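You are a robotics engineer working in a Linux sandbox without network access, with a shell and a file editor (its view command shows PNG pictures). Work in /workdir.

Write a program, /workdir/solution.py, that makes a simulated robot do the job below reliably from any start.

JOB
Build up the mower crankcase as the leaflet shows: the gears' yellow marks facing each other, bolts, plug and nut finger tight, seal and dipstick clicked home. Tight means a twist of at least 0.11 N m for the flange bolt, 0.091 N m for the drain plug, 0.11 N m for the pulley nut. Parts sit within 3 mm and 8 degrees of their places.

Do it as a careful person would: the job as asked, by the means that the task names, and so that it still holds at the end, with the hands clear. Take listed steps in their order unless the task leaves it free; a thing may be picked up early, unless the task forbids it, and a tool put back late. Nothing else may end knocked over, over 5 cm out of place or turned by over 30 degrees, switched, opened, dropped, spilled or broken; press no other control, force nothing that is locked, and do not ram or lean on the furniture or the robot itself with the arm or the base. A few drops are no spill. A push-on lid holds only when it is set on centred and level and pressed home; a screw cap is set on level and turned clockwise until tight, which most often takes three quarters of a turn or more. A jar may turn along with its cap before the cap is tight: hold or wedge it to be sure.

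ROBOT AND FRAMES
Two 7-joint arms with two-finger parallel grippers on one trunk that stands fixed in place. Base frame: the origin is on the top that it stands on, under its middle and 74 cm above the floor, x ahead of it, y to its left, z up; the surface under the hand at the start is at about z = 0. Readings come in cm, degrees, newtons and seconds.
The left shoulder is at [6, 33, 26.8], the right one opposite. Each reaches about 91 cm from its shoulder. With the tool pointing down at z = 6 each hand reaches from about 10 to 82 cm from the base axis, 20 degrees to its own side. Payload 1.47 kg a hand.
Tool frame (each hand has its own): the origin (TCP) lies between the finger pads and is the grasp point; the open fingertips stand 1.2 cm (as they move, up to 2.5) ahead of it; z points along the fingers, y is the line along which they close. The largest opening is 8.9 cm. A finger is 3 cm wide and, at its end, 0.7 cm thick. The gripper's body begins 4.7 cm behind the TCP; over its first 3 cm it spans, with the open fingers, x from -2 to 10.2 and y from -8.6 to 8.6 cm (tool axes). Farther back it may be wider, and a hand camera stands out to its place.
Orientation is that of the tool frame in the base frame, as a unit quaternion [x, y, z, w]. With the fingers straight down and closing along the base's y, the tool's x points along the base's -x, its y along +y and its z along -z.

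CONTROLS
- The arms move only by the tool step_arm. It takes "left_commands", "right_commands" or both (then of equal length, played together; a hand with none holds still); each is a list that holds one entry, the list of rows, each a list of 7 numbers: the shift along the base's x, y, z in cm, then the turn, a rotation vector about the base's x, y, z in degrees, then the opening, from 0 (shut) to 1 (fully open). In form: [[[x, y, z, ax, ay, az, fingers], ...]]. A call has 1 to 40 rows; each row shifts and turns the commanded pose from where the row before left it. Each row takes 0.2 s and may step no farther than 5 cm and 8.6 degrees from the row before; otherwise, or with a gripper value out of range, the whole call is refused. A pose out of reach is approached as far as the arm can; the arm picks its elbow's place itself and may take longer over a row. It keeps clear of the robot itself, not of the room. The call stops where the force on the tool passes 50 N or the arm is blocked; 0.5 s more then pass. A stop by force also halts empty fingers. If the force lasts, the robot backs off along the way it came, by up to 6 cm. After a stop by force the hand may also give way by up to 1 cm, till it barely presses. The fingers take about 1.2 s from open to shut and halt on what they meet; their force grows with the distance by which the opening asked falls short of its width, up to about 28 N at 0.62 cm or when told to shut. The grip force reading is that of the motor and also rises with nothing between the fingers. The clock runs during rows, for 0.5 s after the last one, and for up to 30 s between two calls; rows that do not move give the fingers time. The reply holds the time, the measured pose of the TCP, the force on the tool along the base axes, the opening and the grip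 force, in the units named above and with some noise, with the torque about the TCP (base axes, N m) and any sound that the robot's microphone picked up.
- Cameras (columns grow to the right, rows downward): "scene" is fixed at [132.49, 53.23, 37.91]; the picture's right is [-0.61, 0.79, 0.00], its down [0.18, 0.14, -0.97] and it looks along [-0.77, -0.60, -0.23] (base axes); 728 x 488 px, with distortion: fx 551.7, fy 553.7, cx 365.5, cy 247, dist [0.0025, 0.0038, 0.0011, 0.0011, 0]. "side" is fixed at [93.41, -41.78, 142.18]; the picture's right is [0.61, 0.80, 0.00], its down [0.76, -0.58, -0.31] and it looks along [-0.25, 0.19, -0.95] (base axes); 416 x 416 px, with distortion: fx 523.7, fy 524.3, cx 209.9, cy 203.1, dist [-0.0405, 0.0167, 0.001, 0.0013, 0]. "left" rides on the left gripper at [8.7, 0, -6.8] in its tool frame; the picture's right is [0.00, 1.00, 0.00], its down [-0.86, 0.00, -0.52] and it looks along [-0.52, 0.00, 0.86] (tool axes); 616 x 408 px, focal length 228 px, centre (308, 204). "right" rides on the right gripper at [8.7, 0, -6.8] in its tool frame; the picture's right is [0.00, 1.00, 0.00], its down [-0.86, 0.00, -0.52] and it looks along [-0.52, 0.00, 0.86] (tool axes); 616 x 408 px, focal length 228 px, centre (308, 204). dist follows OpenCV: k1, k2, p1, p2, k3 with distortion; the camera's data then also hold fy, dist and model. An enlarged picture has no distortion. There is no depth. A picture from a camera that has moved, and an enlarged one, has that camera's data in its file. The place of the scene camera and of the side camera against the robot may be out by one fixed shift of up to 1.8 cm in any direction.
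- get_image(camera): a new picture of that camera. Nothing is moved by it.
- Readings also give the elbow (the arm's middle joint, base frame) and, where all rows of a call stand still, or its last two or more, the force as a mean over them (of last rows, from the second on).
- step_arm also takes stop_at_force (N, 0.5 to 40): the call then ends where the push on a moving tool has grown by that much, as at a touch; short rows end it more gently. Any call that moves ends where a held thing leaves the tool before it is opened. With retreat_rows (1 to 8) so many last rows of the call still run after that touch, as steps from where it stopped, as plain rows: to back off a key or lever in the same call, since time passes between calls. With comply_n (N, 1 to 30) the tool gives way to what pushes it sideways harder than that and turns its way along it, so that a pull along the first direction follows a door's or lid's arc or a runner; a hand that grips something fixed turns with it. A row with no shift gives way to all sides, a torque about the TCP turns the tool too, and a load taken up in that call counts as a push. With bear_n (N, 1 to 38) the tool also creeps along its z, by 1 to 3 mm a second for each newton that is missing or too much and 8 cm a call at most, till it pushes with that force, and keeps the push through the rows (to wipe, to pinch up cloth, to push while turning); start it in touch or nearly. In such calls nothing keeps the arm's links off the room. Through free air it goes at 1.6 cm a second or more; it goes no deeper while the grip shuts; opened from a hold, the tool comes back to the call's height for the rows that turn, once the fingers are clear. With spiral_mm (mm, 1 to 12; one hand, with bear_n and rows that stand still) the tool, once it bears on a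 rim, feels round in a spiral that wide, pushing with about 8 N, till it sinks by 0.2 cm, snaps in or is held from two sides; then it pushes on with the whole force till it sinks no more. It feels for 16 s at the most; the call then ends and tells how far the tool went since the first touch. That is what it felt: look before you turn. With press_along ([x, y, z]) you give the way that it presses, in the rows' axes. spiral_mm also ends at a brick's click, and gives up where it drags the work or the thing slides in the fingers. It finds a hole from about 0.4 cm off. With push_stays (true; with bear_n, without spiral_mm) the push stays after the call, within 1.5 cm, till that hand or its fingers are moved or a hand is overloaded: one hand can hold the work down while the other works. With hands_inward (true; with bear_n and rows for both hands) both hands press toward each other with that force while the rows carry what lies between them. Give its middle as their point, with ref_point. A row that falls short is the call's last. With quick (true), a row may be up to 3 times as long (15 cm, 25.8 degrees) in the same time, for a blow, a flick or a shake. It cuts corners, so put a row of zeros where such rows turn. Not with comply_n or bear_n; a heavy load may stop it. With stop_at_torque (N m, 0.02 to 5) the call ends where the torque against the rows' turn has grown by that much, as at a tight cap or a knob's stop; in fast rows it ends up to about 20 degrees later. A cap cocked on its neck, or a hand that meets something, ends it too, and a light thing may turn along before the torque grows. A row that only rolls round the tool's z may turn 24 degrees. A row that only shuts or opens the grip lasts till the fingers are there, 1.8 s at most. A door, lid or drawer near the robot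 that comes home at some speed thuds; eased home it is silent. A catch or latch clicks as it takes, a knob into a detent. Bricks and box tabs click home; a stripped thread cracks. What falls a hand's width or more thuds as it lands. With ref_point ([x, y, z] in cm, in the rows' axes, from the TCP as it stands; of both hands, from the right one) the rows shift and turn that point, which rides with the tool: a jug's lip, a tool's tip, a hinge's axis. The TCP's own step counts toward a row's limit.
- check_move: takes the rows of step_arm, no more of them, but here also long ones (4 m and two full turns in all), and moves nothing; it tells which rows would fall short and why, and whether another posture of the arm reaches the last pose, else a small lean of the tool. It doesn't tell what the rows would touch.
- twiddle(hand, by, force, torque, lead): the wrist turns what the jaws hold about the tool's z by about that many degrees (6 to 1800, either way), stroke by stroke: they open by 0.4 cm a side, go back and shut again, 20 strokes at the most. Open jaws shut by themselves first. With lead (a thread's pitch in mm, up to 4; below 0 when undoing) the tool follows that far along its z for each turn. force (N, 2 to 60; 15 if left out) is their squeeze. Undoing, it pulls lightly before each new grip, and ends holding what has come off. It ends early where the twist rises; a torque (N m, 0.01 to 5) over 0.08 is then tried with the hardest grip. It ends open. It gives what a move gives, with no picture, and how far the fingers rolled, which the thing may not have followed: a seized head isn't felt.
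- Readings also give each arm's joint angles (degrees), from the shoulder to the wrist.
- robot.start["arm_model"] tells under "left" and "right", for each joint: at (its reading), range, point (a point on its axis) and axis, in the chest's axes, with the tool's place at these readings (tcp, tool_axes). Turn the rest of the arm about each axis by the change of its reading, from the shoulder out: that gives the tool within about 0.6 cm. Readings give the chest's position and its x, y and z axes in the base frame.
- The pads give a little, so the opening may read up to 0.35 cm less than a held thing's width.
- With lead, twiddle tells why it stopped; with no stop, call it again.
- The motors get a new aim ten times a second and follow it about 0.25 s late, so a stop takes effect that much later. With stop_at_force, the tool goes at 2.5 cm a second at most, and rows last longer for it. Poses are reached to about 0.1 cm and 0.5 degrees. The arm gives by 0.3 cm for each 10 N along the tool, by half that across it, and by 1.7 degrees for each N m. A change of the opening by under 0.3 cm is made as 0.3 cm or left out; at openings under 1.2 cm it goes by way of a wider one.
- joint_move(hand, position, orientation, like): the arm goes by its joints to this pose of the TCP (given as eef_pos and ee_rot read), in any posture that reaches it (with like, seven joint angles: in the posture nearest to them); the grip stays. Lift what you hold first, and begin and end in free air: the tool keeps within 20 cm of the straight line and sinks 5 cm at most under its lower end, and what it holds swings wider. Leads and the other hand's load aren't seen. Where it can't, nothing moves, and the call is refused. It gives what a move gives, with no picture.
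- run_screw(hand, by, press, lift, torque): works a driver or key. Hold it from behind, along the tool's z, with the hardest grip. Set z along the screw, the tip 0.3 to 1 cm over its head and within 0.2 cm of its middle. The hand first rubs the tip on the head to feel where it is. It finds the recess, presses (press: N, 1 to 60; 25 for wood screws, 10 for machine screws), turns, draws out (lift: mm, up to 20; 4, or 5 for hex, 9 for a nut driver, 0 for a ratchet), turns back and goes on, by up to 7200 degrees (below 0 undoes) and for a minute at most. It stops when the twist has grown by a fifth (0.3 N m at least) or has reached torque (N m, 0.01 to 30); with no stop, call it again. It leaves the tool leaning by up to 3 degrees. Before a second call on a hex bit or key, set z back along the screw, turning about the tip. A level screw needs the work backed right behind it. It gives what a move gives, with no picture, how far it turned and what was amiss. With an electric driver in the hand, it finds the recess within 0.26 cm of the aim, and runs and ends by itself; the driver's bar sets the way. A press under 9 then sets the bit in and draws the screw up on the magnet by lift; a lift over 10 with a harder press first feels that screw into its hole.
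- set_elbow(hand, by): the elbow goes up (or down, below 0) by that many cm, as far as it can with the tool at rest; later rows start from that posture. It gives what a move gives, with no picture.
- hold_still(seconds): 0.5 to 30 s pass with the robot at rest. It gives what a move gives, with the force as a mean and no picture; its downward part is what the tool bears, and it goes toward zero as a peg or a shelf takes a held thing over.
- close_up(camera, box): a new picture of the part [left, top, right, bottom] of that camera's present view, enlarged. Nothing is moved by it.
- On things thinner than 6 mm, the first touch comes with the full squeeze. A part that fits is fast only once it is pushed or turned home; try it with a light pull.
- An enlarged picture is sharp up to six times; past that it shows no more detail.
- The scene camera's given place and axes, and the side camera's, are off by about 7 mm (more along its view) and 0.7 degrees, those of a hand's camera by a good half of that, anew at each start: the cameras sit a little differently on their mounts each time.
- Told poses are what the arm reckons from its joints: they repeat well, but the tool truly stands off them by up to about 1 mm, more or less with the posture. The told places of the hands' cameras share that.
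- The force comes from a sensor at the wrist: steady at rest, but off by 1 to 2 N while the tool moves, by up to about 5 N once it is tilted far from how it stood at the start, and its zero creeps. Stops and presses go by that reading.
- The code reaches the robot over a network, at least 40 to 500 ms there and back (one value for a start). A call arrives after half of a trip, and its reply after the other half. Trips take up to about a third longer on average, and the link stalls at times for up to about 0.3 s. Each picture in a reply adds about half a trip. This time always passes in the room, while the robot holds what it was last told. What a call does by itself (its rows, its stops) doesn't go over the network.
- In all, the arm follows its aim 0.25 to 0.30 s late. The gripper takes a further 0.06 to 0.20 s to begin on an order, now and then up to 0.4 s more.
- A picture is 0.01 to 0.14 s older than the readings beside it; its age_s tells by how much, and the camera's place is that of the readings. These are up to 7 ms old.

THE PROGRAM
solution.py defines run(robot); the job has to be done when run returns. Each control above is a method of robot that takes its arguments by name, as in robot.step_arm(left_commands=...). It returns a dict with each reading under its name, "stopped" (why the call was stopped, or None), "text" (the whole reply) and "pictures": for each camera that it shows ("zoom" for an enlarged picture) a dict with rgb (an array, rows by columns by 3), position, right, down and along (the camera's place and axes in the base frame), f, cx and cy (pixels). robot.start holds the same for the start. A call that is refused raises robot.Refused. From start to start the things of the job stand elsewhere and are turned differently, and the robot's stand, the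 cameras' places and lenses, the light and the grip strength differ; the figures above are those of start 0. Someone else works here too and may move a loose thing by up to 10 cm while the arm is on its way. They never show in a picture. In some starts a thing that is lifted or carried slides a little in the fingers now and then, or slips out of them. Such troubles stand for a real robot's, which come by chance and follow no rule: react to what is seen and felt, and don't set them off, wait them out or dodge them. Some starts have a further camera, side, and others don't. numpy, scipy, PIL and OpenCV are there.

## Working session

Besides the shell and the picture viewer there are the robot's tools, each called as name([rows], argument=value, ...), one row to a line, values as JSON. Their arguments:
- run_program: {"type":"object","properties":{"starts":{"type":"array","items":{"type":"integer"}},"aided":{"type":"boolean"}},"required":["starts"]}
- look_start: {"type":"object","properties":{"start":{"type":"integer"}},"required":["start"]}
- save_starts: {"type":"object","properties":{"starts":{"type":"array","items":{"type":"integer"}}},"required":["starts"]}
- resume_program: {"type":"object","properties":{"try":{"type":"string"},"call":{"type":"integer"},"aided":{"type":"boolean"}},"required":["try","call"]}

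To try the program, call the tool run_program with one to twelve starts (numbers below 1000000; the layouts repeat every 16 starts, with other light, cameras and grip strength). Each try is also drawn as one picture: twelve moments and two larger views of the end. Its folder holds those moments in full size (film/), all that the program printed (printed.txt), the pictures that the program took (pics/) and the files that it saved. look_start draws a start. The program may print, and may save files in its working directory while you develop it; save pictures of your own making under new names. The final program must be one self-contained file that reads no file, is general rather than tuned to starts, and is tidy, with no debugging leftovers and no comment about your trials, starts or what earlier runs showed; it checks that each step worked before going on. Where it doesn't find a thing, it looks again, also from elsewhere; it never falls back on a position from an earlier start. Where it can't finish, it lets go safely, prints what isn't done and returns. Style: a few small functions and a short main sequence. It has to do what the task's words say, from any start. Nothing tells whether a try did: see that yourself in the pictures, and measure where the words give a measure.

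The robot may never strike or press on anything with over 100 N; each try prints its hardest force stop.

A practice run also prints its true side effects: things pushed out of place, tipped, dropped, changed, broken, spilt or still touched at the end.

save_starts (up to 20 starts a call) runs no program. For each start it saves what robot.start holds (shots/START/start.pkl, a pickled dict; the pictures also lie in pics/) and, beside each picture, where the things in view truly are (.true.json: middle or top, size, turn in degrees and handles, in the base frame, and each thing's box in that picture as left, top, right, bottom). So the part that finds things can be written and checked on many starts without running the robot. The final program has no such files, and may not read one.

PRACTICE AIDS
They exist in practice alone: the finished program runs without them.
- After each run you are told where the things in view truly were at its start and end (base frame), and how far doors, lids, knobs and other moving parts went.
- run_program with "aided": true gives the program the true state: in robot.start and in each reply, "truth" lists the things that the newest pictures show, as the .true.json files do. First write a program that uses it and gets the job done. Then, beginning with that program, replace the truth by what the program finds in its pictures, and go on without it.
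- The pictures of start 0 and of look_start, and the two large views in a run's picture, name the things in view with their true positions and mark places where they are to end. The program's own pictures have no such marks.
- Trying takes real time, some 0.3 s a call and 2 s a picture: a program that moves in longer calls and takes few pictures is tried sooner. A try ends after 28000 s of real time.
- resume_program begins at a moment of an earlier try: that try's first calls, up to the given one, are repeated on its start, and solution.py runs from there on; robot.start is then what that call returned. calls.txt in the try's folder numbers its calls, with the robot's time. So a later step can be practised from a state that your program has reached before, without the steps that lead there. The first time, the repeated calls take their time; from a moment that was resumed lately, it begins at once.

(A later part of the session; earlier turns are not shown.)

```bash
cd /workdir && wc -l src/*.py && cat src/a_*.py src/b_*.py
```

```text
   74 src/a_geometry.py
  224 src/b_vision.py
  142 src/c_models.py
  235 src/d_search.py
  284 src/e_hand.py
  129 src/f_bench.py
  106 src/g_grasps.py
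  166 src/h_handling.py
   79 src/i_gasket.py
  155 src/j_building.py
   53 src/z_main.py
 1647 total
"""Builds up the mower crankcase as the leaflet shows.

Every part is found with the hand cameras by fitting a model of its edges, picked with a grasp that
is checked against a height map, measured again in the hand, put in and inspected.
Lengths are in cm, angles in degrees, forces in N. Poses are 4x4 matrices.
"""
import copy
import itertools

import cv2
import numpy as np
from scipy import ndimage, optimize
from scipy.spatial.transform import Rotation

X, Y, Z = np.eye(3)
RANDOM = np.random.default_rng(0)


# ---------------------------------------------------------------- poses

def shift(x=0.0, y=0.0, z=0.0):
    pose = np.eye(4)
    pose[:3, 3] = x, y, z
    return pose


def turn(axis, degrees=1.0):
    pose = np.eye(4)
    pose[:3, :3] = cv2.Rodrigues(np.radians(degrees) * np.asarray(axis, float))[0]
    return pose


def frame(position, axes):
    pose = shift(*position)
    pose[:3, :3] = axes
    return pose


def nudge(pose, step):
    """The pose shifted by step[:3] and turned about its own origin by step[3:], in the outer axes."""
    return frame(pose[:3, 3] + step[:3], turn(step[3:])[:3, :3] @ pose[:3, :3])


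def offset(start, end):
    """The step for which nudge(start, step) is end."""
    spin = Rotation.from_matrix(end[:3, :3] @ start[:3, :3].T).as_rotvec()
    return np.r_[end[:3, 3] - start[:3, 3], np.degrees(spin)]


def carry(pose, points):
    return np.asarray(points) @ pose[:3, :3].T + pose[:3, 3]


def norm(vectors):
    return np.linalg.norm(vectors, axis=-1)


def unit(vectors):
    return vectors / (norm(vectors)[..., None] + 1e-12)


def heading(vector):
    return np.degrees(np.arctan2(vector[1], vector[0]))


def tilt(pose):
    return np.degrees(np.arccos(np.clip(pose[2, 2], -1, 1)))


def wrap(angle, period=360.0):
    return (angle + period / 2) % period - period / 2


inv = np.linalg.inv


# ---------------------------------------------------------------- edge models and their fit

def dotted(corners, spacing):
    """Evenly spaced points along a polyline, each followed by its direction."""
    corners = np.asarray(corners, float)
    run = np.r_[0, np.cumsum(norm(np.diff(corners, axis=0)))]
    count = max(int(run[-1] / spacing), 1)
    at = (np.arange(count) + 0.5) * run[-1] / count
    leg = np.searchsorted(run, at) - 1
    way = unit(corners[leg + 1] - corners[leg])
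    return np.c_[corners[leg] + way * (at - run[leg])[:, None], way]


def ring(radius, z, x=0.0, y=0.0, section=None):
    angle = np.radians(np.arange(0, 360.1, 0.5))
    radius = radius * (section(angle) if section else 1)
    return np.c_[x + radius * np.cos(angle), y + radius * np.sin(angle), z + 0 * angle]


def hexagon(angle):
    """Radius of a hexagon whose flats, one of them towards y, lie at distance 1."""
    return 1 / np.cos(angle % (np.pi / 3) - np.pi / 6)


class Shape:
    """What a part looks like, in its own frame.

    A solid is a closed (radius, z) profile swept round z, with an optional cross-section in place
    of the circle; its corners give edges and it hides what lies behind it, except along the bore.
    Lines are further edges. Pieces are convex point sets that together enclose the solids.
    """

    def __init__(self, *solids, lines=(), bore=0.0, spacing=0.12):
        self.solids, self.pieces, self.bore = [], [], bore
        marks, walls = [dotted(line, spacing) for line in lines], []
        for profile, section in solids:
            profile = np.array(profile, float)
            mask = cv2.fillPoly(np.zeros((1000, 400), 'u1'), [np.int32(profile * 50 + [0.5, 200.5])], 1)
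            self.solids.append((cv2.erode(mask, np.ones((3, 3))), section))
            marks += [dotted(ring(r, z, section=section), spacing) for r, z in profile if r > 0]
            for (r0, z0), (r1, z1) in zip(profile, np.roll(profile, -1, 0)):
                side = dotted([(r0, 0, z0), (r1, 0, z1)], spacing / 2)
                if z1 > z0:
                    ends = [ring(r, z, section=section if section is hexagon else None)[::30]
                            for r, z in ((r0, z0), (r1, z1))]
                    self.pieces.append(np.vstack(np.linspace(*ends, int((z1 - z0) / 0.4) + 2)))
                if z1 - z0 > 0.15 and section is None:
                    walls.append(side)
                elif z1 - z0 > 0.15 and section is hexagon:
                    side = dotted([(r0 * 1.155, 0, z0), (r1 * 1.155, 0, z1)], spacing)
                    marks += [side @ np.kron(np.eye(2), turn(Z, a)[:3, :3]) for a in range(0, 360, 60)]
        self.marks, self.walls = np.vstack(marks), np.vstack(walls or [np.zeros((0, 6))])
        self.size = norm(np.ptp(self.marks[:, :3], axis=0))

    def upper(self, z):
        """The same shape without its edges below this height."""
        shape = copy.copy(self)
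        shape.marks, shape.walls = (edges[edges[:, 2] >= z] for edges in (self.marks, self.walls))
        return shape

    def contains(self, points):
        x, y, z = np.moveaxis(points, -1, 0)
        row, inside = np.clip(z * 50 + 200.5, 0, 999).astype(int), np.zeros(x.shape, bool)
        for mask, section in self.solids:
            radius = np.hypot(x, y) / (section(np.arctan2(y, x)) if section else 1)
            inside |= mask[row, np.minimum(radius * 50 + 0.5, 399).astype(int)] > 0
        return inside & (np.hypot(x, y) >= self.bore)

    def hides(self, points, eye):
        steps = np.arange(0.06, self.size, max(0.1, self.size / 50))[:, None, None]
        return self.contains(points + steps * unit(eye - points)).any(0)

    def edges(self, eye):
        """The corner and outline points that are seen from eye, with their directions."""
        r, _, z, dr, _, dz = self.walls.T
        cosine = (r + (eye[2] - z) * dr / dz) / (np.hypot(*eye[:2]) + 1e-9)
        edges = [self.marks]
        for side in (-1, 1):
            angle = np.arctan2(eye[1], eye[0]) + side * np.arccos(np.clip(cosine, -1, 1))
            c, s = np.cos(angle), np.sin(angle)
            edges.append(np.c_[r * c, r * s, z, dr * c, dr * s, dz][np.abs(cosine) < 1])
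        edges = np.vstack(edges)
        return edges[~self.hides(edges[:, :3], eye)] if self.solids else edges


def clearness(tensor, nx, ny):
    """How clearly (0 to 1) the picture changes along (nx, ny) and not across it."""
    xx, xy, yy = np.moveaxis(tensor, -1, 0)
    along = np.maximum(xx * nx * nx + 2 * xy * nx * ny + yy * ny * ny, 0)
    clear = np.maximum(np.sqrt(along) - np.sqrt(np.maximum(xx + yy - along, 0)), 0)
    return clear / (clear + 0.03)


class View:
    """A picture together with its camera's pose (columns right, down, along)."""

    def __init__(self, picture, pose):
        self.rgb, self.pose, self.f = picture['rgb'], pose, picture['f']
        self.centre = np.array([picture['cx'], picture['cy']]) - 0.5
        self.blind, self.cache = np.zeros(self.rgb.shape[:2], 'u1'), {}
        level = cv2.GaussianBlur(np.log(self.rgb.astype('f4') + 25), (0, 0), 0.9)
        gx, gy = (cv2.Scharr(level, -1, dx, 1 - dx, scale=1 / 32) for dx in (1, 0))
        self.tensor = np.dstack([(gx * gx).mean(2), (gx * gy).mean(2), (gy * gy).mean(2)])

    def project(self, points):
        local = (points - self.pose[:3, 3]) @ self.pose[:3, :3]
        return self.centre + self.f * local[..., :2] / np.maximum(local[..., 2:], 0.1)

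    def ray(self, pixels, z):
        """Where the lines of sight through these pixels meet the height z."""
        way = np.insert((np.asarray(pixels) - self.centre) / self.f, 2, 1, axis=-1) @ self.pose[:3, :3].T
        return self.pose[:3, 3] + way * (z - self.pose[2, 3]) / way[..., 2:]

    def silhouette(self, points, grow=0):
        """Mask of the convex hull round the points."""
        corners = cv2.convexHull(np.int32(self.project(points).clip(-5000, 5000) + 0.5))
        mask = cv2.fillConvexPoly(np.zeros_like(self.blind), corners, 1)
        return cv2.dilate(mask, np.ones((2 * grow + 1,) * 2)) > 0

    def shows(self, points):
        """Which points lie in the picture and outside its blind part (fingers, a held thing)."""
        pixels, corner = self.project(points), np.array(self.blind.shape[::-1]) - 3
        u, v = np.int32(np.clip(pixels, 0, corner)).T
        return ((pixels > 2) & (pixels < corner)).all(-1) & (self.blind[v, u] == 0)

    def trace(self, shape, pose):
        """The shape's visible edge points, their pixels and their normals in the picture."""
        edges = shape.edges(carry(inv(pose), self.pose[:3, 3]))
        edges = edges[self.shows(carry(pose, edges[:, :3]))]
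        points = carry(pose, edges[:, :3])
        pixels = self.project(points)
        way = unit(self.project(carry(pose, edges[:, :3] + 0.01 * edges[:, 3:])) - pixels)
        return points, pixels, way[:, ::-1] * [1, -1]

    def sample(self, image, pixels):
        return cv2.remap(image, pixels.astype('f4'), None, cv2.INTER_LINEAR)

    def contrast(self, pixels, normals):
        """How clearly an edge runs across each normal; pixels has a row of places for each."""
        return clearness(self.sample(self.tensor, pixels), *np.float32(normals.T[..., None]))

    def fields(self, slack):
        """For eight directions, the clearest edge within slack pixels of each pixel."""
        if slack not in self.cache:
            fields = [clearness(self.tensor, np.cos(a), np.sin(a)) for a in np.arange(8, dtype='f4') * np.pi / 8]
            fields = [cv2.blur(cv2.dilate(field, np.ones((2 * slack + 1,) * 2)), (3, 3)) for field in fields]
            self.cache[slack] = np.array(fields, 'f2')
        return self.cache[slack]


def profiles(shape, pose, views, basis, reach):
    """Contrast along each edge point's normal, and how far each basis step moves the point on it."""
    along, slopes, steps = [], [], np.arange(-reach, reach + 0.1, 0.5)
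    for view in views:
        points, pixels, normals = view.trace(shape, pose)
        if len(points):
            along.append(view.contrast(pixels[:, None] + steps[:, None] * normals[:, None], normals))
            moved = points + 0.01 * (basis[:, None, :3]
                                     + np.cross(np.radians(basis[:, None, 3:]), points - pose[:3, 3]))
            slopes.append(((view.project(moved) - pixels) * normals).sum(-1).T * 100)
    if not along:
        return np.zeros((1, len(steps))), np.zeros((1, len(basis)))
    return np.vstack(along), np.vstack(slopes)


def explore(along, slopes, start):
    """Random search, narrowing as it goes, for the step that lays most points on edges."""
    some = RANDOM.permutation(len(along))[:250]
    along, slopes, middle = along[some], slopes[some], along.shape[1] // 2
    mean, root = np.zeros(len(start)), np.eye(len(start))
    for count in (1500, 500, 300, 300, 300, 300):
        width = int(np.clip(np.median(norm(slopes @ root)) * 0.5, 2, 40))
        wide = ndimage.uniform_filter1d(ndimage.maximum_filter1d(along, width, 1), width + 1, 1)
        steps = mean + RANDOM.normal(size=(count, len(start))) @ root.T
        at = np.clip(2 * steps @ slopes.T + middle + 0.5, 0, 2 * middle).astype(int)
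        merit = wide[np.arange(len(wide)), at].mean(1) - 0.002 * ((start + steps) ** 2).sum(1)
        best = np.argsort(-merit)[:20]
        elite = steps[best] - steps[best[:4]].mean(0)
        mean = steps[best[:4]].mean(0)
        root = np.linalg.cholesky(elite.T @ elite / 20 + 0.05 * root @ root.T)
    return mean


def settle(along, slopes, start):
    """The step that lays the points on their nearest edges, by weighted least squares."""
    peaks = np.where(along >= ndimage.maximum_filter1d(along, 3, 1), along, 0)
    left, right = np.roll(along, 1, 1), np.roll(along, -1, 1)
    fine = np.clip((right - left) / (2 * (2 * along - left - right) + 1e-6), -0.5, 0.5)
    at = (np.arange(along.shape[1]) - along.shape[1] // 2 + fine) / 2
    step = np.zeros(len(start))
    for width in (2.0, 1.5, 1.2, 1.0, 0.8, 0.8):
        pull = peaks ** 2 * np.exp(-0.5 * ((at - (slopes @ step)[:, None]) / width) ** 2)
        total = pull.sum(1) + 1e-9
        weighted = slopes.T * (total / (total + 0.15)) * 0.3
        step = np.linalg.solve(weighted @ slopes + np.eye(len(step)),
                               weighted @ ((pull * at).sum(1) / total) - start)
    return step


def fit(shape, pose, views, spread, about=None, searches=1):
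    """The pose near the given one that suits the views best, and how well it does (0 to 1).

    spread tells how far it may be off: three shifts and three turns, in the frame about if one is given.
    """
    about = shift(*pose[:3, 3]) if about is None else about
    basis = (np.kron(np.eye(2), about[:3, :3]) * spread).T[np.array(spread) > 0]
    basis[:, :3] += np.cross(np.radians(basis[:, 3:]), pose[:3, 3] - about[:3, 3])
    step, found = np.zeros(len(basis)), pose
    for search in range(searches):
        scale = 0.4 ** search
        reach = np.percentile(norm(profiles(shape, found, views, basis * scale, 1)[1]), 90)
        along, slopes = profiles(shape, found, views, basis * scale, int(np.clip(2.5 * reach, 6, 120)))
        step += scale * explore(along, slopes, step)
        found = nudge(pose, step @ basis)
    for _ in range(3):
        step += settle(*profiles(shape, found, views, basis, 7), step)
        found = nudge(pose, step @ basis)
    return found, match(shape, found, views)


def match(shape, pose, views):
    return float(profiles(shape, pose, views, np.eye(6)[:1], 1)[0].max(1).mean())
```

```bash
cd /workdir && cat src/c_*.py src/d_*.py
```

```text
# ---------------------------------------------------------------- the case and its parts
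# Places are given in the case's frame: under its middle, at the height of the table.

BOARD, RIM = 1.0, 9.48
LID = RIM + 0.2
CRANK, CAM_BORE, GOVERNOR_PIN = (0, -1.85), (0, 3.55), (0, -5.45)
CRANK_STEPS = [(1.4, 7.63), (1.1, 9.4), (1.0, 13.5), (0.8, 15.5), (0.5, 17.15)]
BOLT_HOLES = [(5.1, 8.46), (-5.1, -8.46), (5.1, -8.46), (-5.1, 8.46)]
DOWEL_HOLES = [(-6.05, -4.0), (6.05, 4.0)]
DIPSTICK_HOLE, DRAIN_HOLE = (2.9, -5.95), (2.2, 5.15)


def rounded_box(x, y, radius, z):
    angles = np.radians([90 * k + a for k in range(5) for a in (0, 30, 60, 90)][:17])
    corners = np.repeat([(1, 1), (-1, 1), (-1, -1), (1, -1), (1, 1)], 4, 0)[:17] * [x - radius, y - radius]
    return np.c_[corners + radius * np.c_[np.cos(angles), np.sin(angles)], np.full(17, z)]


def joint_face(z):
    """The outline that case, gasket and cover share: a rounded box with six eyes."""
    lines = [[(-2.5, 8.77 * s, z), (2.5, 8.77 * s, z)] for s in (1, -1)]
    lines += [[(5.42 * s, -5.9 * s, z), (5.42 * s, 3.1 * s, z)] for s in (1, -1)]
    for x, y in BOLT_HOLES + DOWEL_HOLES:
        corner = (x, y) in BOLT_HOLES
        eye = ring(1.1 if corner else 1.04, z, x, y)[1:]
        lines += [ring(0.45 if corner else 0.55, z, x, y),
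                  np.roll(eye, 230 - 2 * round(heading((x, 0.6 * y * corner))), 0)[:460]]
    return lines


def teeth(count, root, tooth_at):
    """Cross-section of a gear of radius 1 with a tooth at the angle tooth_at."""
    def section(angle):
        phase = np.abs(wrap((np.degrees(angle) - tooth_at) * count / 360, 1))
        return np.interp(phase, (0.035, 0.175, 0.25), (1, (1 + root) / 2, root))
    return section


def rod(*profile, section=None):
    return [(0, profile[0][1]), *profile, (0, profile[-1][1])], section


def tube(*profile):
    return profile, None


class Part:
    """A kind of part. Its frame has the origin under it and stands as it is built in.

    rests: the tilts in which it may lie about. period: the turn about z after which its shape looks
    the same (0 if it is round). mark: a spot of yellow paint. flat: the edge of a D-shaped hole.
    """

    def __init__(self, name, colour, shape, rests=(0,), period=0, count=1, mark=None, flat=None, pieces=None):
        self.name, self.colour, self.shape, self.count = name, colour, shape, count
        self.rests, self.period, self.mark, self.flat = rests, period, mark, flat
        self.pieces = pieces or shape.pieces
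        self.points = np.vstack(self.pieces)
        self.height, self.radius = self.points[:, 2].max(), norm(self.points[:, :2]).max()
        self.middle, self.flip = np.array([0, 0, self.height / 2]), shift(z=self.height) @ turn(X, 180)

    def attitudes(self, rest):
        """Ways to lie on a level top at this tilt, with the middle over the origin."""
        upright = rest % 180 == 0
        step = np.clip(30 / self.radius, 4, 20) if upright else 15
        for angle in np.arange(0, max(self.period, 1) if upright else 360, step):
            pose = turn(Z, angle) @ turn(Y, rest) @ shift(*-self.middle)
            yield shift(z=-carry(pose, self.points)[:, 2].min()) @ pose


def slab(lines, bottom=0.0):
    points = np.vstack([dotted(line, 0.7)[:, :3] for line in lines])
    return np.vstack([points, points * [1, 1, 0] + bottom * Z])


def band(z):
    """Convex pieces that together make up the gasket."""
    outer, inner = rounded_box(5.42, 8.77, 2.87, z), rounded_box(4.7, 8.05, 2.15, z)
    return [*(slab([outer[k:k + 3], inner[k:k + 3]]) for k in range(15)),
            *(slab([ring(1.1, z, *hole)]) for hole in BOLT_HOLES + DOWEL_HOLES)]


CASE = Shape(lines=[*joint_face(RIM), rounded_box(4.7, 8.05, 2.15, RIM)], spacing=0.2)
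CRANK_GEAR = Part('crank gear', 'grey', Shape(
    rod((1.97, 0), (1.97, 0.98), section=teeth(16, 0.77, 90)), rod((1.45, 0.98), (1.45, 1.8)),
    lines=[ring(1.16, 1.8)], bore=1.15), period=22.5, mark=(0, 1.33, 1.85))
CAMSHAFT = Part('camshaft', 'grey', Shape(
    rod((3.8, 2.7), (3.8, 3.62), section=teeth(32, 0.875, 95.625)),
    rod((0.7, 3.62), (0.7, 5.72), (0.52, 6.0)), rod((0.52, 0), (0.7, 0.28), (0.7, 2.7)),
    lines=[ring(2.9, 3.62), ring(1.1, 3.62)], spacing=0.15), rests=(0, 41), period=11.25, mark=(0, -2.2, 3.62))
GOVERNOR_GEAR = Part('governor gear', 'grey', Shape(
    rod((1.97, 0), (1.97, 0.92), section=teeth(16, 0.77, 101.25)), rod((1.22, 0.92), (1.22, 1.37)),
    lines=[ring(0.84, 1.39), ring(0.335, 1.39)]), period=22.5)
SPOOL = Part('governor spool', 'red', Shape(
    rod((0.9, 0), (0.9, 0.15), (0.62, 0.15), (0.62, 1.68), (0.52, 1.8)), spacing=0.08), rests=(0, 99, 180))
THRUST_WASHER = Part('thrust washer', 'orange', Shape(tube((0.98, 0), (1.7, 0), (1.7, 0.19), (0.98, 0.19))))
BEARING = Part('bearing', 'blue', Shape(
    tube((0.98, 0), (2.0, 0), (2.0, 1.1), (1.92, 1.2), (1.03, 1.2), (0.98, 1.1)),
    lines=[ring(1.67, 1.2), ring(1.27, 1.2)]))
DOWEL = Part('dowel', 'steel', Shape(
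    rod((0.37, 0), (0.5, 0.14), (0.5, 2.26), (0.37, 2.4)), spacing=0.08), rests=(0, 65, 90), count=2)
GASKET = Part('gasket', 'green', Shape(
    lines=[*joint_face(0.2), rounded_box(4.7, 8.05, 2.15, 0.2)], spacing=0.2), period=180, pieces=band(0.2))
BOSSES = [ring(2.2, 3.1, *CRANK), ring(0.85, 2.1, *DIPSTICK_HOLE), ring(0.93, 2.35, *DRAIN_HOLE)]
COVER = Part('cover', 'grey', Shape(lines=[
    *joint_face(1.6), *BOSSES, ring(1.74, 3.1, *CRANK), ring(0.54, 2.1, *DIPSTICK_HOLE),
    ring(0.57, 2.35, *DRAIN_HOLE)], spacing=0.2),
    period=360, pieces=[slab(joint_face(1.6)), *(slab([boss], 1.6) for boss in BOSSES)])
BOLT = Part('bolt', 'steel', Shape(
    rod((0.3, 0), (0.38, 0.1), (0.38, 2.58), (0.9, 2.58), (0.9, 2.71)),
    rod((0.652, 2.71), (0.652, 3.61), (0.575, 3.7), section=hexagon), spacing=0.1),
    rests=(0, 55, 78, 100, 180), period=60, count=4)
SEAL = Part('seal', 'red', Shape(tube(
    (0.96, 0.1), (1.06, 0), (1.5, 0), (1.6, 0.1), (1.6, 0.9), (1.5, 1.0), (1.06, 1.0), (0.96, 0.9))), rests=(0, 35))
DIPSTICK = Part('dipstick', 'yellow', Shape(rod(
    (0.11, 0), (0.2, 0.1), (0.2, 3.33), (0.34, 3.33), (0.47, 3.47), (0.47, 4.04), (1.0, 4.04), (1.0, 5.67),
    (0.8, 5.8)), spacing=0.1), rests=(0, 90))
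PLUG = Part('drain plug', 'yellow', Shape(
    rod((0.355, 0), (0.47, 0.12), (0.47, 0.9), (1.0, 0.9), (1.0, 1.02)),
    rod((0.8, 1.02), (0.8, 2.1), section=hexagon), spacing=0.1), rests=(0, 98, 180), period=60)
PULLEY = Part('pulley', 'grey', Shape(
    rod((2.7, 0), (2.7, 0.18), (1.9, 0.8), (1.9, 1.2), (2.7, 1.82), (2.7, 2.0)), lines=[ring(0.84, 2.0)], bore=0.8),
    flat=Shape(lines=[[(-0.5, y, z), (0.5, y, z)] for y, z in ((-0.67, 2.0), (-0.6, 1.92))], spacing=0.03))
PULLEY_WASHER = Part('pulley washer', 'grey', Shape(tube((0.57, 0), (1.48, 0), (1.48, 0.3), (0.57, 0.3))))
NUT = Part('nut', 'steel', Shape(
    rod((0.82, 0), (0.82, 1.1), section=hexagon), lines=[ring(0.61, 1.1), ring(0.61, 0)], bore=0.53, spacing=0.08),
    rests=(0, 30, 90), period=60)
LARGE = [CAMSHAFT, BEARING, PULLEY, CRANK_GEAR, GOVERNOR_GEAR, DIPSTICK, PLUG, SEAL, SPOOL, THRUST_WASHER,
         PULLEY_WASHER]
SMALL = [BOLT, NUT, DOWEL]
KIT = [part for part in [GASKET, COVER, *LARGE, *SMALL] for _ in range(part.count)]

# The fittings of the kit's board, as boxes: middle x, middle y, half length, half width, top.
CASE_BOXES = [(0, 0, 6.2, 9.6, RIM), (0, 0, 7.1, 5.1, RIM), (-9.2, -1.85, 3.2, 3.6, 8.3), (*CRANK, 1, 1, 17.2)]
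FITTINGS = [(0, 0, 16, 41, BOARD), (0, 0, 7.5, 11, 1.8), (5, 17.5, 1.15, 1.15, 5.0), (9.5, -25, 1.3, 1.3, 2.5),
            (13, 24.5, 1.15, 1.15, 2.2), (7, -39, 0.3, 0.3, 2.2), (5, -16.5, 0.85, 0.85, 2.1),
            (5, -16.5, 1.9, 0.25, 1.9), (5, 33, 0.45, 0.45, 2.3), (5, 33, 1.7, 0.25, 1.9),
            *[(13, y, 1.15, 1.15, 1.8) for y in (-9, -4)], *[(-8, y, 6.3, 0.35, 2.0) for y in (-22, -33)],
            *[(13, y, 0.95, 0.95, 3.55) for y in (2, 7.5, 13, 18.5)]]
TABLE_FRONT, LEAFLET_FRONT = 69.5, 31.0


# ---------------------------------------------------------------- finding things in pictures

class Thing:
    """One part, its pose and how well that suits the pictures."""

    def __init__(self, part, pose, score=1.0):
        self.part, self.pose, self.score = part, pose, score
        self.vague = False

    @property
    def middle(self):
        return carry(self.pose, self.part.middle)

    @property
    def points(self):
        return carry(self.pose, self.part.points)

    def overlaps(self, other):
        return norm((self.middle - other.middle)[:2]) < 0.5 + min(self.part.radius, other.part.radius)

    def gap_to(self, other):
        """From this thing's middle to the other's nearest point, seen from above."""
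        return norm((other.points - self.middle)[:, :2]).min()

    def same(self, other):
        """Whether the other thing, which is well seen, is what was taken for this one."""
        return self.gap_to(other) < 0.6 if self.vague else self.part is other.part and self.overlaps(other)


CAMERA = frame([8.66, 0, -6.8], np.array([[0, 1, 0], [-0.856, 0, -0.517], [-0.517, 0, 0.856]]).T)


def calibrate(views, case):
    """The camera's true place on the hand, the case's pose and the error left, in pixels."""
    points = CASE.marks[::10, :3]
    seen = [view.project(carry(fit(CASE, case, [view], (.8, .8, .8, .5, .5, .5), searches=2)[0], points))
            for _, view in views]

    def errors(x):
        for tool, view in views:
            view.pose = tool @ nudge(CAMERA, x[:6])
        placed = carry(nudge(case, np.r_[x[6:8], 0, 0, 0, x[8]]), points)
        return np.ravel([view.project(placed) - pixels for (_, view), pixels in zip(views, seen)])

    x = optimize.least_squares(errors, np.zeros(9)).x
    return nudge(CAMERA, x[:6]), nudge(case, np.r_[x[6:8], 0, 0, 0, x[8]]), errors(x).std()


def scan(shape, poses, view, reach, step):
    """Each pose slid sideways, by up to reach, to where its edges match best; the best come first."""
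    slides = np.mgrid[-reach:reach + 1e-6:step, -reach:reach + 1e-6:step, 0:1].reshape(3, -1).T
    slack = round(0.6 * step * view.f / norm(poses[0][:3, 3] - view.pose[:3, 3]))
    fields, found = view.fields(max(slack, 1)), []
    for pose in poses:
        points, _, normals = view.trace(shape, pose)
        if len(points) > 20:
            some = np.linspace(0, len(points) - 1, min(len(points), 120)).astype(int)
            bins = np.round(np.arctan2(normals[some, 1], normals[some, 0]) * 8 / np.pi).astype(int) % 8
            u, v = np.moveaxis(view.project(points[some] + slides[:, None]) + 0.5, -1, 0).astype(int)
            merit = fields[bins, v.clip(0, fields.shape[1] - 1), u.clip(0, fields.shape[2] - 1)].mean(1)
            found.append((merit.max(), shift(*slides[merit.argmax()]) @ pose))
    return [pose for _, pose in sorted(found, key=lambda entry: -entry[0])]


def tints(view):
    """Logarithm of red over green and of blue over green for every pixel."""
    level = np.log(cv2.GaussianBlur(view.rgb.astype('f4'), (0, 0), 1) + 8)
    return level[..., ::2] - level[..., 1:2]


def colours(view):
    """Masks of the parts' colours, judged against the tint of the wooden board."""
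    tint = tints(view) - view.wood
    wooden = (np.abs(tint + [0, 0.03]) < [0.15, 0.1]).all(-1)
    red, blue = np.moveaxis(tint - (np.median(tint[wooden], 0) if wooden.mean() > 0.1 else 0), -1, 0)
    grey = (blue > 0.11) & (blue < 0.45) & (red > -0.24) & (red < 0.2)
    return {'grey': grey, 'steel': grey & (view.rgb[..., 1] > 32), 'blue': blue > 0.45,
            'red': (red > 0.38) & (blue > -0.35), 'orange': (red > 0.15) & (blue < -0.2) & (red > -0.6 * blue),
            'yellow': (blue < -0.5) & (red < 0.45), 'green': (red < -0.25) & (blue < 0.4)}


def box_corners(x, y, half_x, half_y, top):
    return np.array(list(itertools.product((x - half_x, x + half_x), (y - half_y, y + half_y), (0, top))))


def floor_at(case, point):
    x, y, _ = carry(inv(case), point)
    return BOARD if abs(x) < FITTINGS[0][2] and abs(y) < FITTINGS[0][3] else 0.0


def yellowness(part, pose, views):
    """How yellow the views are, at most, where the part's mark should be."""
    spot = carry(pose, part.mark)[None]
    seen = [view.sample(view.rgb, view.project(spot)[None])[0, 0] + 8.0 for view in views if view.shows(spot)[0]]
    return max((np.log(green / blue) for _, green, blue in seen), default=0.0)


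def orient(part, pose, views):
    """The pose turned about the part's axis so that its flats or its mark lie as in the views."""
    if part.mark:
        turns, merit = np.arange(0, 360, part.period), lambda turned: yellowness(part, turned, views)
    elif part.flat:
        turns, merit = np.arange(0, 360, 2), lambda turned: match(part.flat, turned, views)
    else:
        turns, merit = range(0, 60 if part.period == 60 else 1, 8), lambda turned: match(part.shape, turned, views)
    return max((pose @ turn(Z, angle) for angle in turns), key=merit)


def guesses(part, spots, floor, view):
    """Likely poses of a part whose patch in the view covers these spots."""
    middle = spots.mean(0)
    spread, ways = np.linalg.eigh(np.cov(spots[:, :2].T))
    place = shift(*cv2.minEnclosingCircle(np.float32(spots[:, :2]))[0], floor)
    slender = part.height > 3 * part.radius
    for rest in part.rests:
        poses = [place @ attitude for attitude in part.attitudes(rest)]
        if slender and rest % 180:
            for way in (ways[:, 1], -ways[:, 1]) if spread[1] > 1.5 * spread[0] else ():
                yield place @ turn(Z, heading(way)) @ next(part.attitudes(rest))
        else:
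            reach = 0.5 + 0.3 * norm(spots - middle).max()
            yield from scan(part.shape, poses, view, reach, 0.08 + 0.05 * reach)[:2]


def coverage(part, pose, view, patch):
    """How well (0 to 1) the part would cover a patch of the picture and little else."""
    body = view.silhouette(carry(pose, part.points))
    if part.shape.solids:
        rows, columns = np.nonzero(body)
        behind = view.ray(np.c_[columns, rows], carry(pose, part.points)[:, 2].min())
        body[rows, columns] = part.shape.hides(carry(inv(pose), behind), carry(inv(pose), view.pose[:3, 3]))
    shared = (body & patch).sum()
    return shared / patch.sum() * (shared / (body.sum() + 1)) ** 0.3


def patches(view, mask):
    """Each patch of the mask as its pixels, their convex hull and the radius (cm) of the circle round it."""
    scale = view.f / view.pose[2, 3] / 1.1
    mask = cv2.morphologyEx(mask.astype('u1'), cv2.MORPH_OPEN, np.ones((3, 3)))
    mask = cv2.morphologyEx(mask, cv2.MORPH_CLOSE, np.ones((int(0.35 * scale) | 1,) * 2))
    for outline in cv2.findContours(mask, cv2.RETR_EXTERNAL, cv2.CHAIN_APPROX_SIMPLE)[0]:
        if cv2.contourArea(cv2.convexHull(outline)) > 0.25 * scale ** 2:
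            hull = cv2.fillConvexPoly(np.zeros_like(mask), cv2.convexHull(outline), 1) > 0
            yield hull & (mask > 0), hull, cv2.minEnclosingCircle(outline)[1] / scale


def candidates(part, views, mask, case, *likely):
    """The Things of this kind that the patches of the mask, which belongs to the first view, may be."""
    view, lean = views[0], 30 / (part.shape.size + 1)
    for pixels, hull, radius in patches(view, mask):
        if not 0.5 * part.radius < radius < 0.9 * part.shape.size:
            continue
        patch = hull if part in (GASKET, COVER, BEARING) else pixels
        half = min(part.height / 2, part.radius)
        floor = floor_at(case, view.ray(np.argwhere(patch).mean(0)[::-1], BOARD + half))
        spots = view.ray(np.argwhere(patch)[:, ::-1], floor + half)
        for pose in [*likely, *guesses(part, spots, floor, view)]:
            pose = fit(part.shape, orient(part, pose, views), views, (.25, .25, .4, lean, lean, lean))[0]
            if part.period == 60:
                pose = fit(part.shape, orient(part, pose, views), views, (.1, .1, .2, 4, 4, 4))[0]
            pose = orient(part, pose, views) if part.mark or part.flat else pose
            score = match(part.shape, pose, views) * coverage(part, pose, view, patch)
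            if part.mark and yellowness(part, pose, views) < 0.7:
                score *= 0.6
            yield Thing(part, pose, score * view.shows(carry(pose, part.points)).mean())


def hunt(thing, views):
    """The ways in which the thing may lie near its place, judged by edges alone."""
    part, poses = thing.part, [thing.pose]
    for rest in {*part.rests, 15, 30, 50}:
        attitudes = [shift(*thing.middle[:2], thing.points[:, 2].min()) @ way for way in part.attitudes(rest)]
        poses += scan(part.shape, attitudes, views[0], 1.6, 0.12)[:2]
    for pose in poses:
        pose = fit(part.shape, pose, views, (.15, .15, 1.0, 7, 7, 7), searches=2)[0]
        pose, score = fit(part.shape, orient(part, pose, views), views, (.1, .1, .2, 3, 3, 3))
        yield Thing(part, orient(part, pose, views) if part.mark or part.flat else pose, score)


def level(thing, views):
    """Sets a thing that stands nearly level quite level, unless the views speak against it."""
    shape, pose = thing.part.shape, thing.pose
    spin = np.degrees(np.cross(pose[:3, 2], Z)) * np.sign(pose[2, 2])
    if norm(spin) < 12:
        upright = shift(*thing.middle) @ turn(spin) @ shift(*-thing.middle) @ pose
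        upright, score = fit(shape, upright, views, (.05, .05, .1, 0, 0, 1))
        thing.pose = upright if score > match(shape, pose, views) - 0.02 else pose


def changes(before, view):
    """Mask of what looks different in two views of the case from nearly the same place."""
    old = before.sample(before.rgb, before.project(view.ray(np.dstack(np.indices(view.blind.shape)[::-1]), RIM)))
    new, old = (cv2.GaussianBlur(np.log(rgb.astype('f4') + 25), (0, 0), 1) for rgb in (view.rgb, old))
    new -= np.median(new - old, (0, 1))
    beyond = np.maximum(new - cv2.dilate(old, np.ones((3, 3))), cv2.erode(old, np.ones((3, 3))) - new)
    return beyond.max(2) > 0.12


def free_colours(view, case, known):
    """The colour masks without the case, the known things and what lies beyond the table."""
    ahead = view.ray(np.dstack(np.indices(view.blind.shape)[::-1]), 0)[..., 0]
    free = (ahead < TABLE_FRONT + 1) & (ahead > LEAFLET_FRONT - 5) & (view.blind == 0)
    for box in CASE_BOXES:
        free &= ~view.silhouette(carry(case, box_corners(*box)), 2)
    for thing in known:
        if thing.part is not GASKET:
            free &= ~view.silhouette(thing.points, 2)
    masks = {name: mask & free for name, mask in colours(view).items()}
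    masks['green'] &= view.silhouette(carry(case, box_corners(*FITTINGS[0])))
    return masks


def inventory(views, case, wanted):
    """The wanted parts that the views show. Small steel parts are only noted, each as a standing bolt."""
    things = []
    for group in ([GASKET, COVER], LARGE):
        masks = [free_colours(view, case, things) for view in views]
        seen = [thing for part in group if part in wanted for view, mask in zip(views, masks)
                for thing in candidates(part, [view], mask[part.colour], case)]
        for thing in sorted(seen, key=lambda thing: -thing.score):
            if thing.score > 0.3 and not any(thing.part is other.part or thing.overlaps(other) for other in things):
                things.append(thing)
    spots = []
    for view in views:
        for pixels, _, radius in patches(view, free_colours(view, case, things)['steel']):
            place = view.ray(np.argwhere(pixels).mean(0)[::-1], 2.0) * [1, 1, 0]
            if radius < 4:
                spots.append(Thing(BOLT, shift(*place), (tints(view) - view.wood)[pixels, 1].mean()))
    for spot in sorted(spots, key=lambda spot: -spot.score):
        if not any(spot.overlaps(other) for other in things):
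            spot.vague = True
            things.append(spot)
    return things
```

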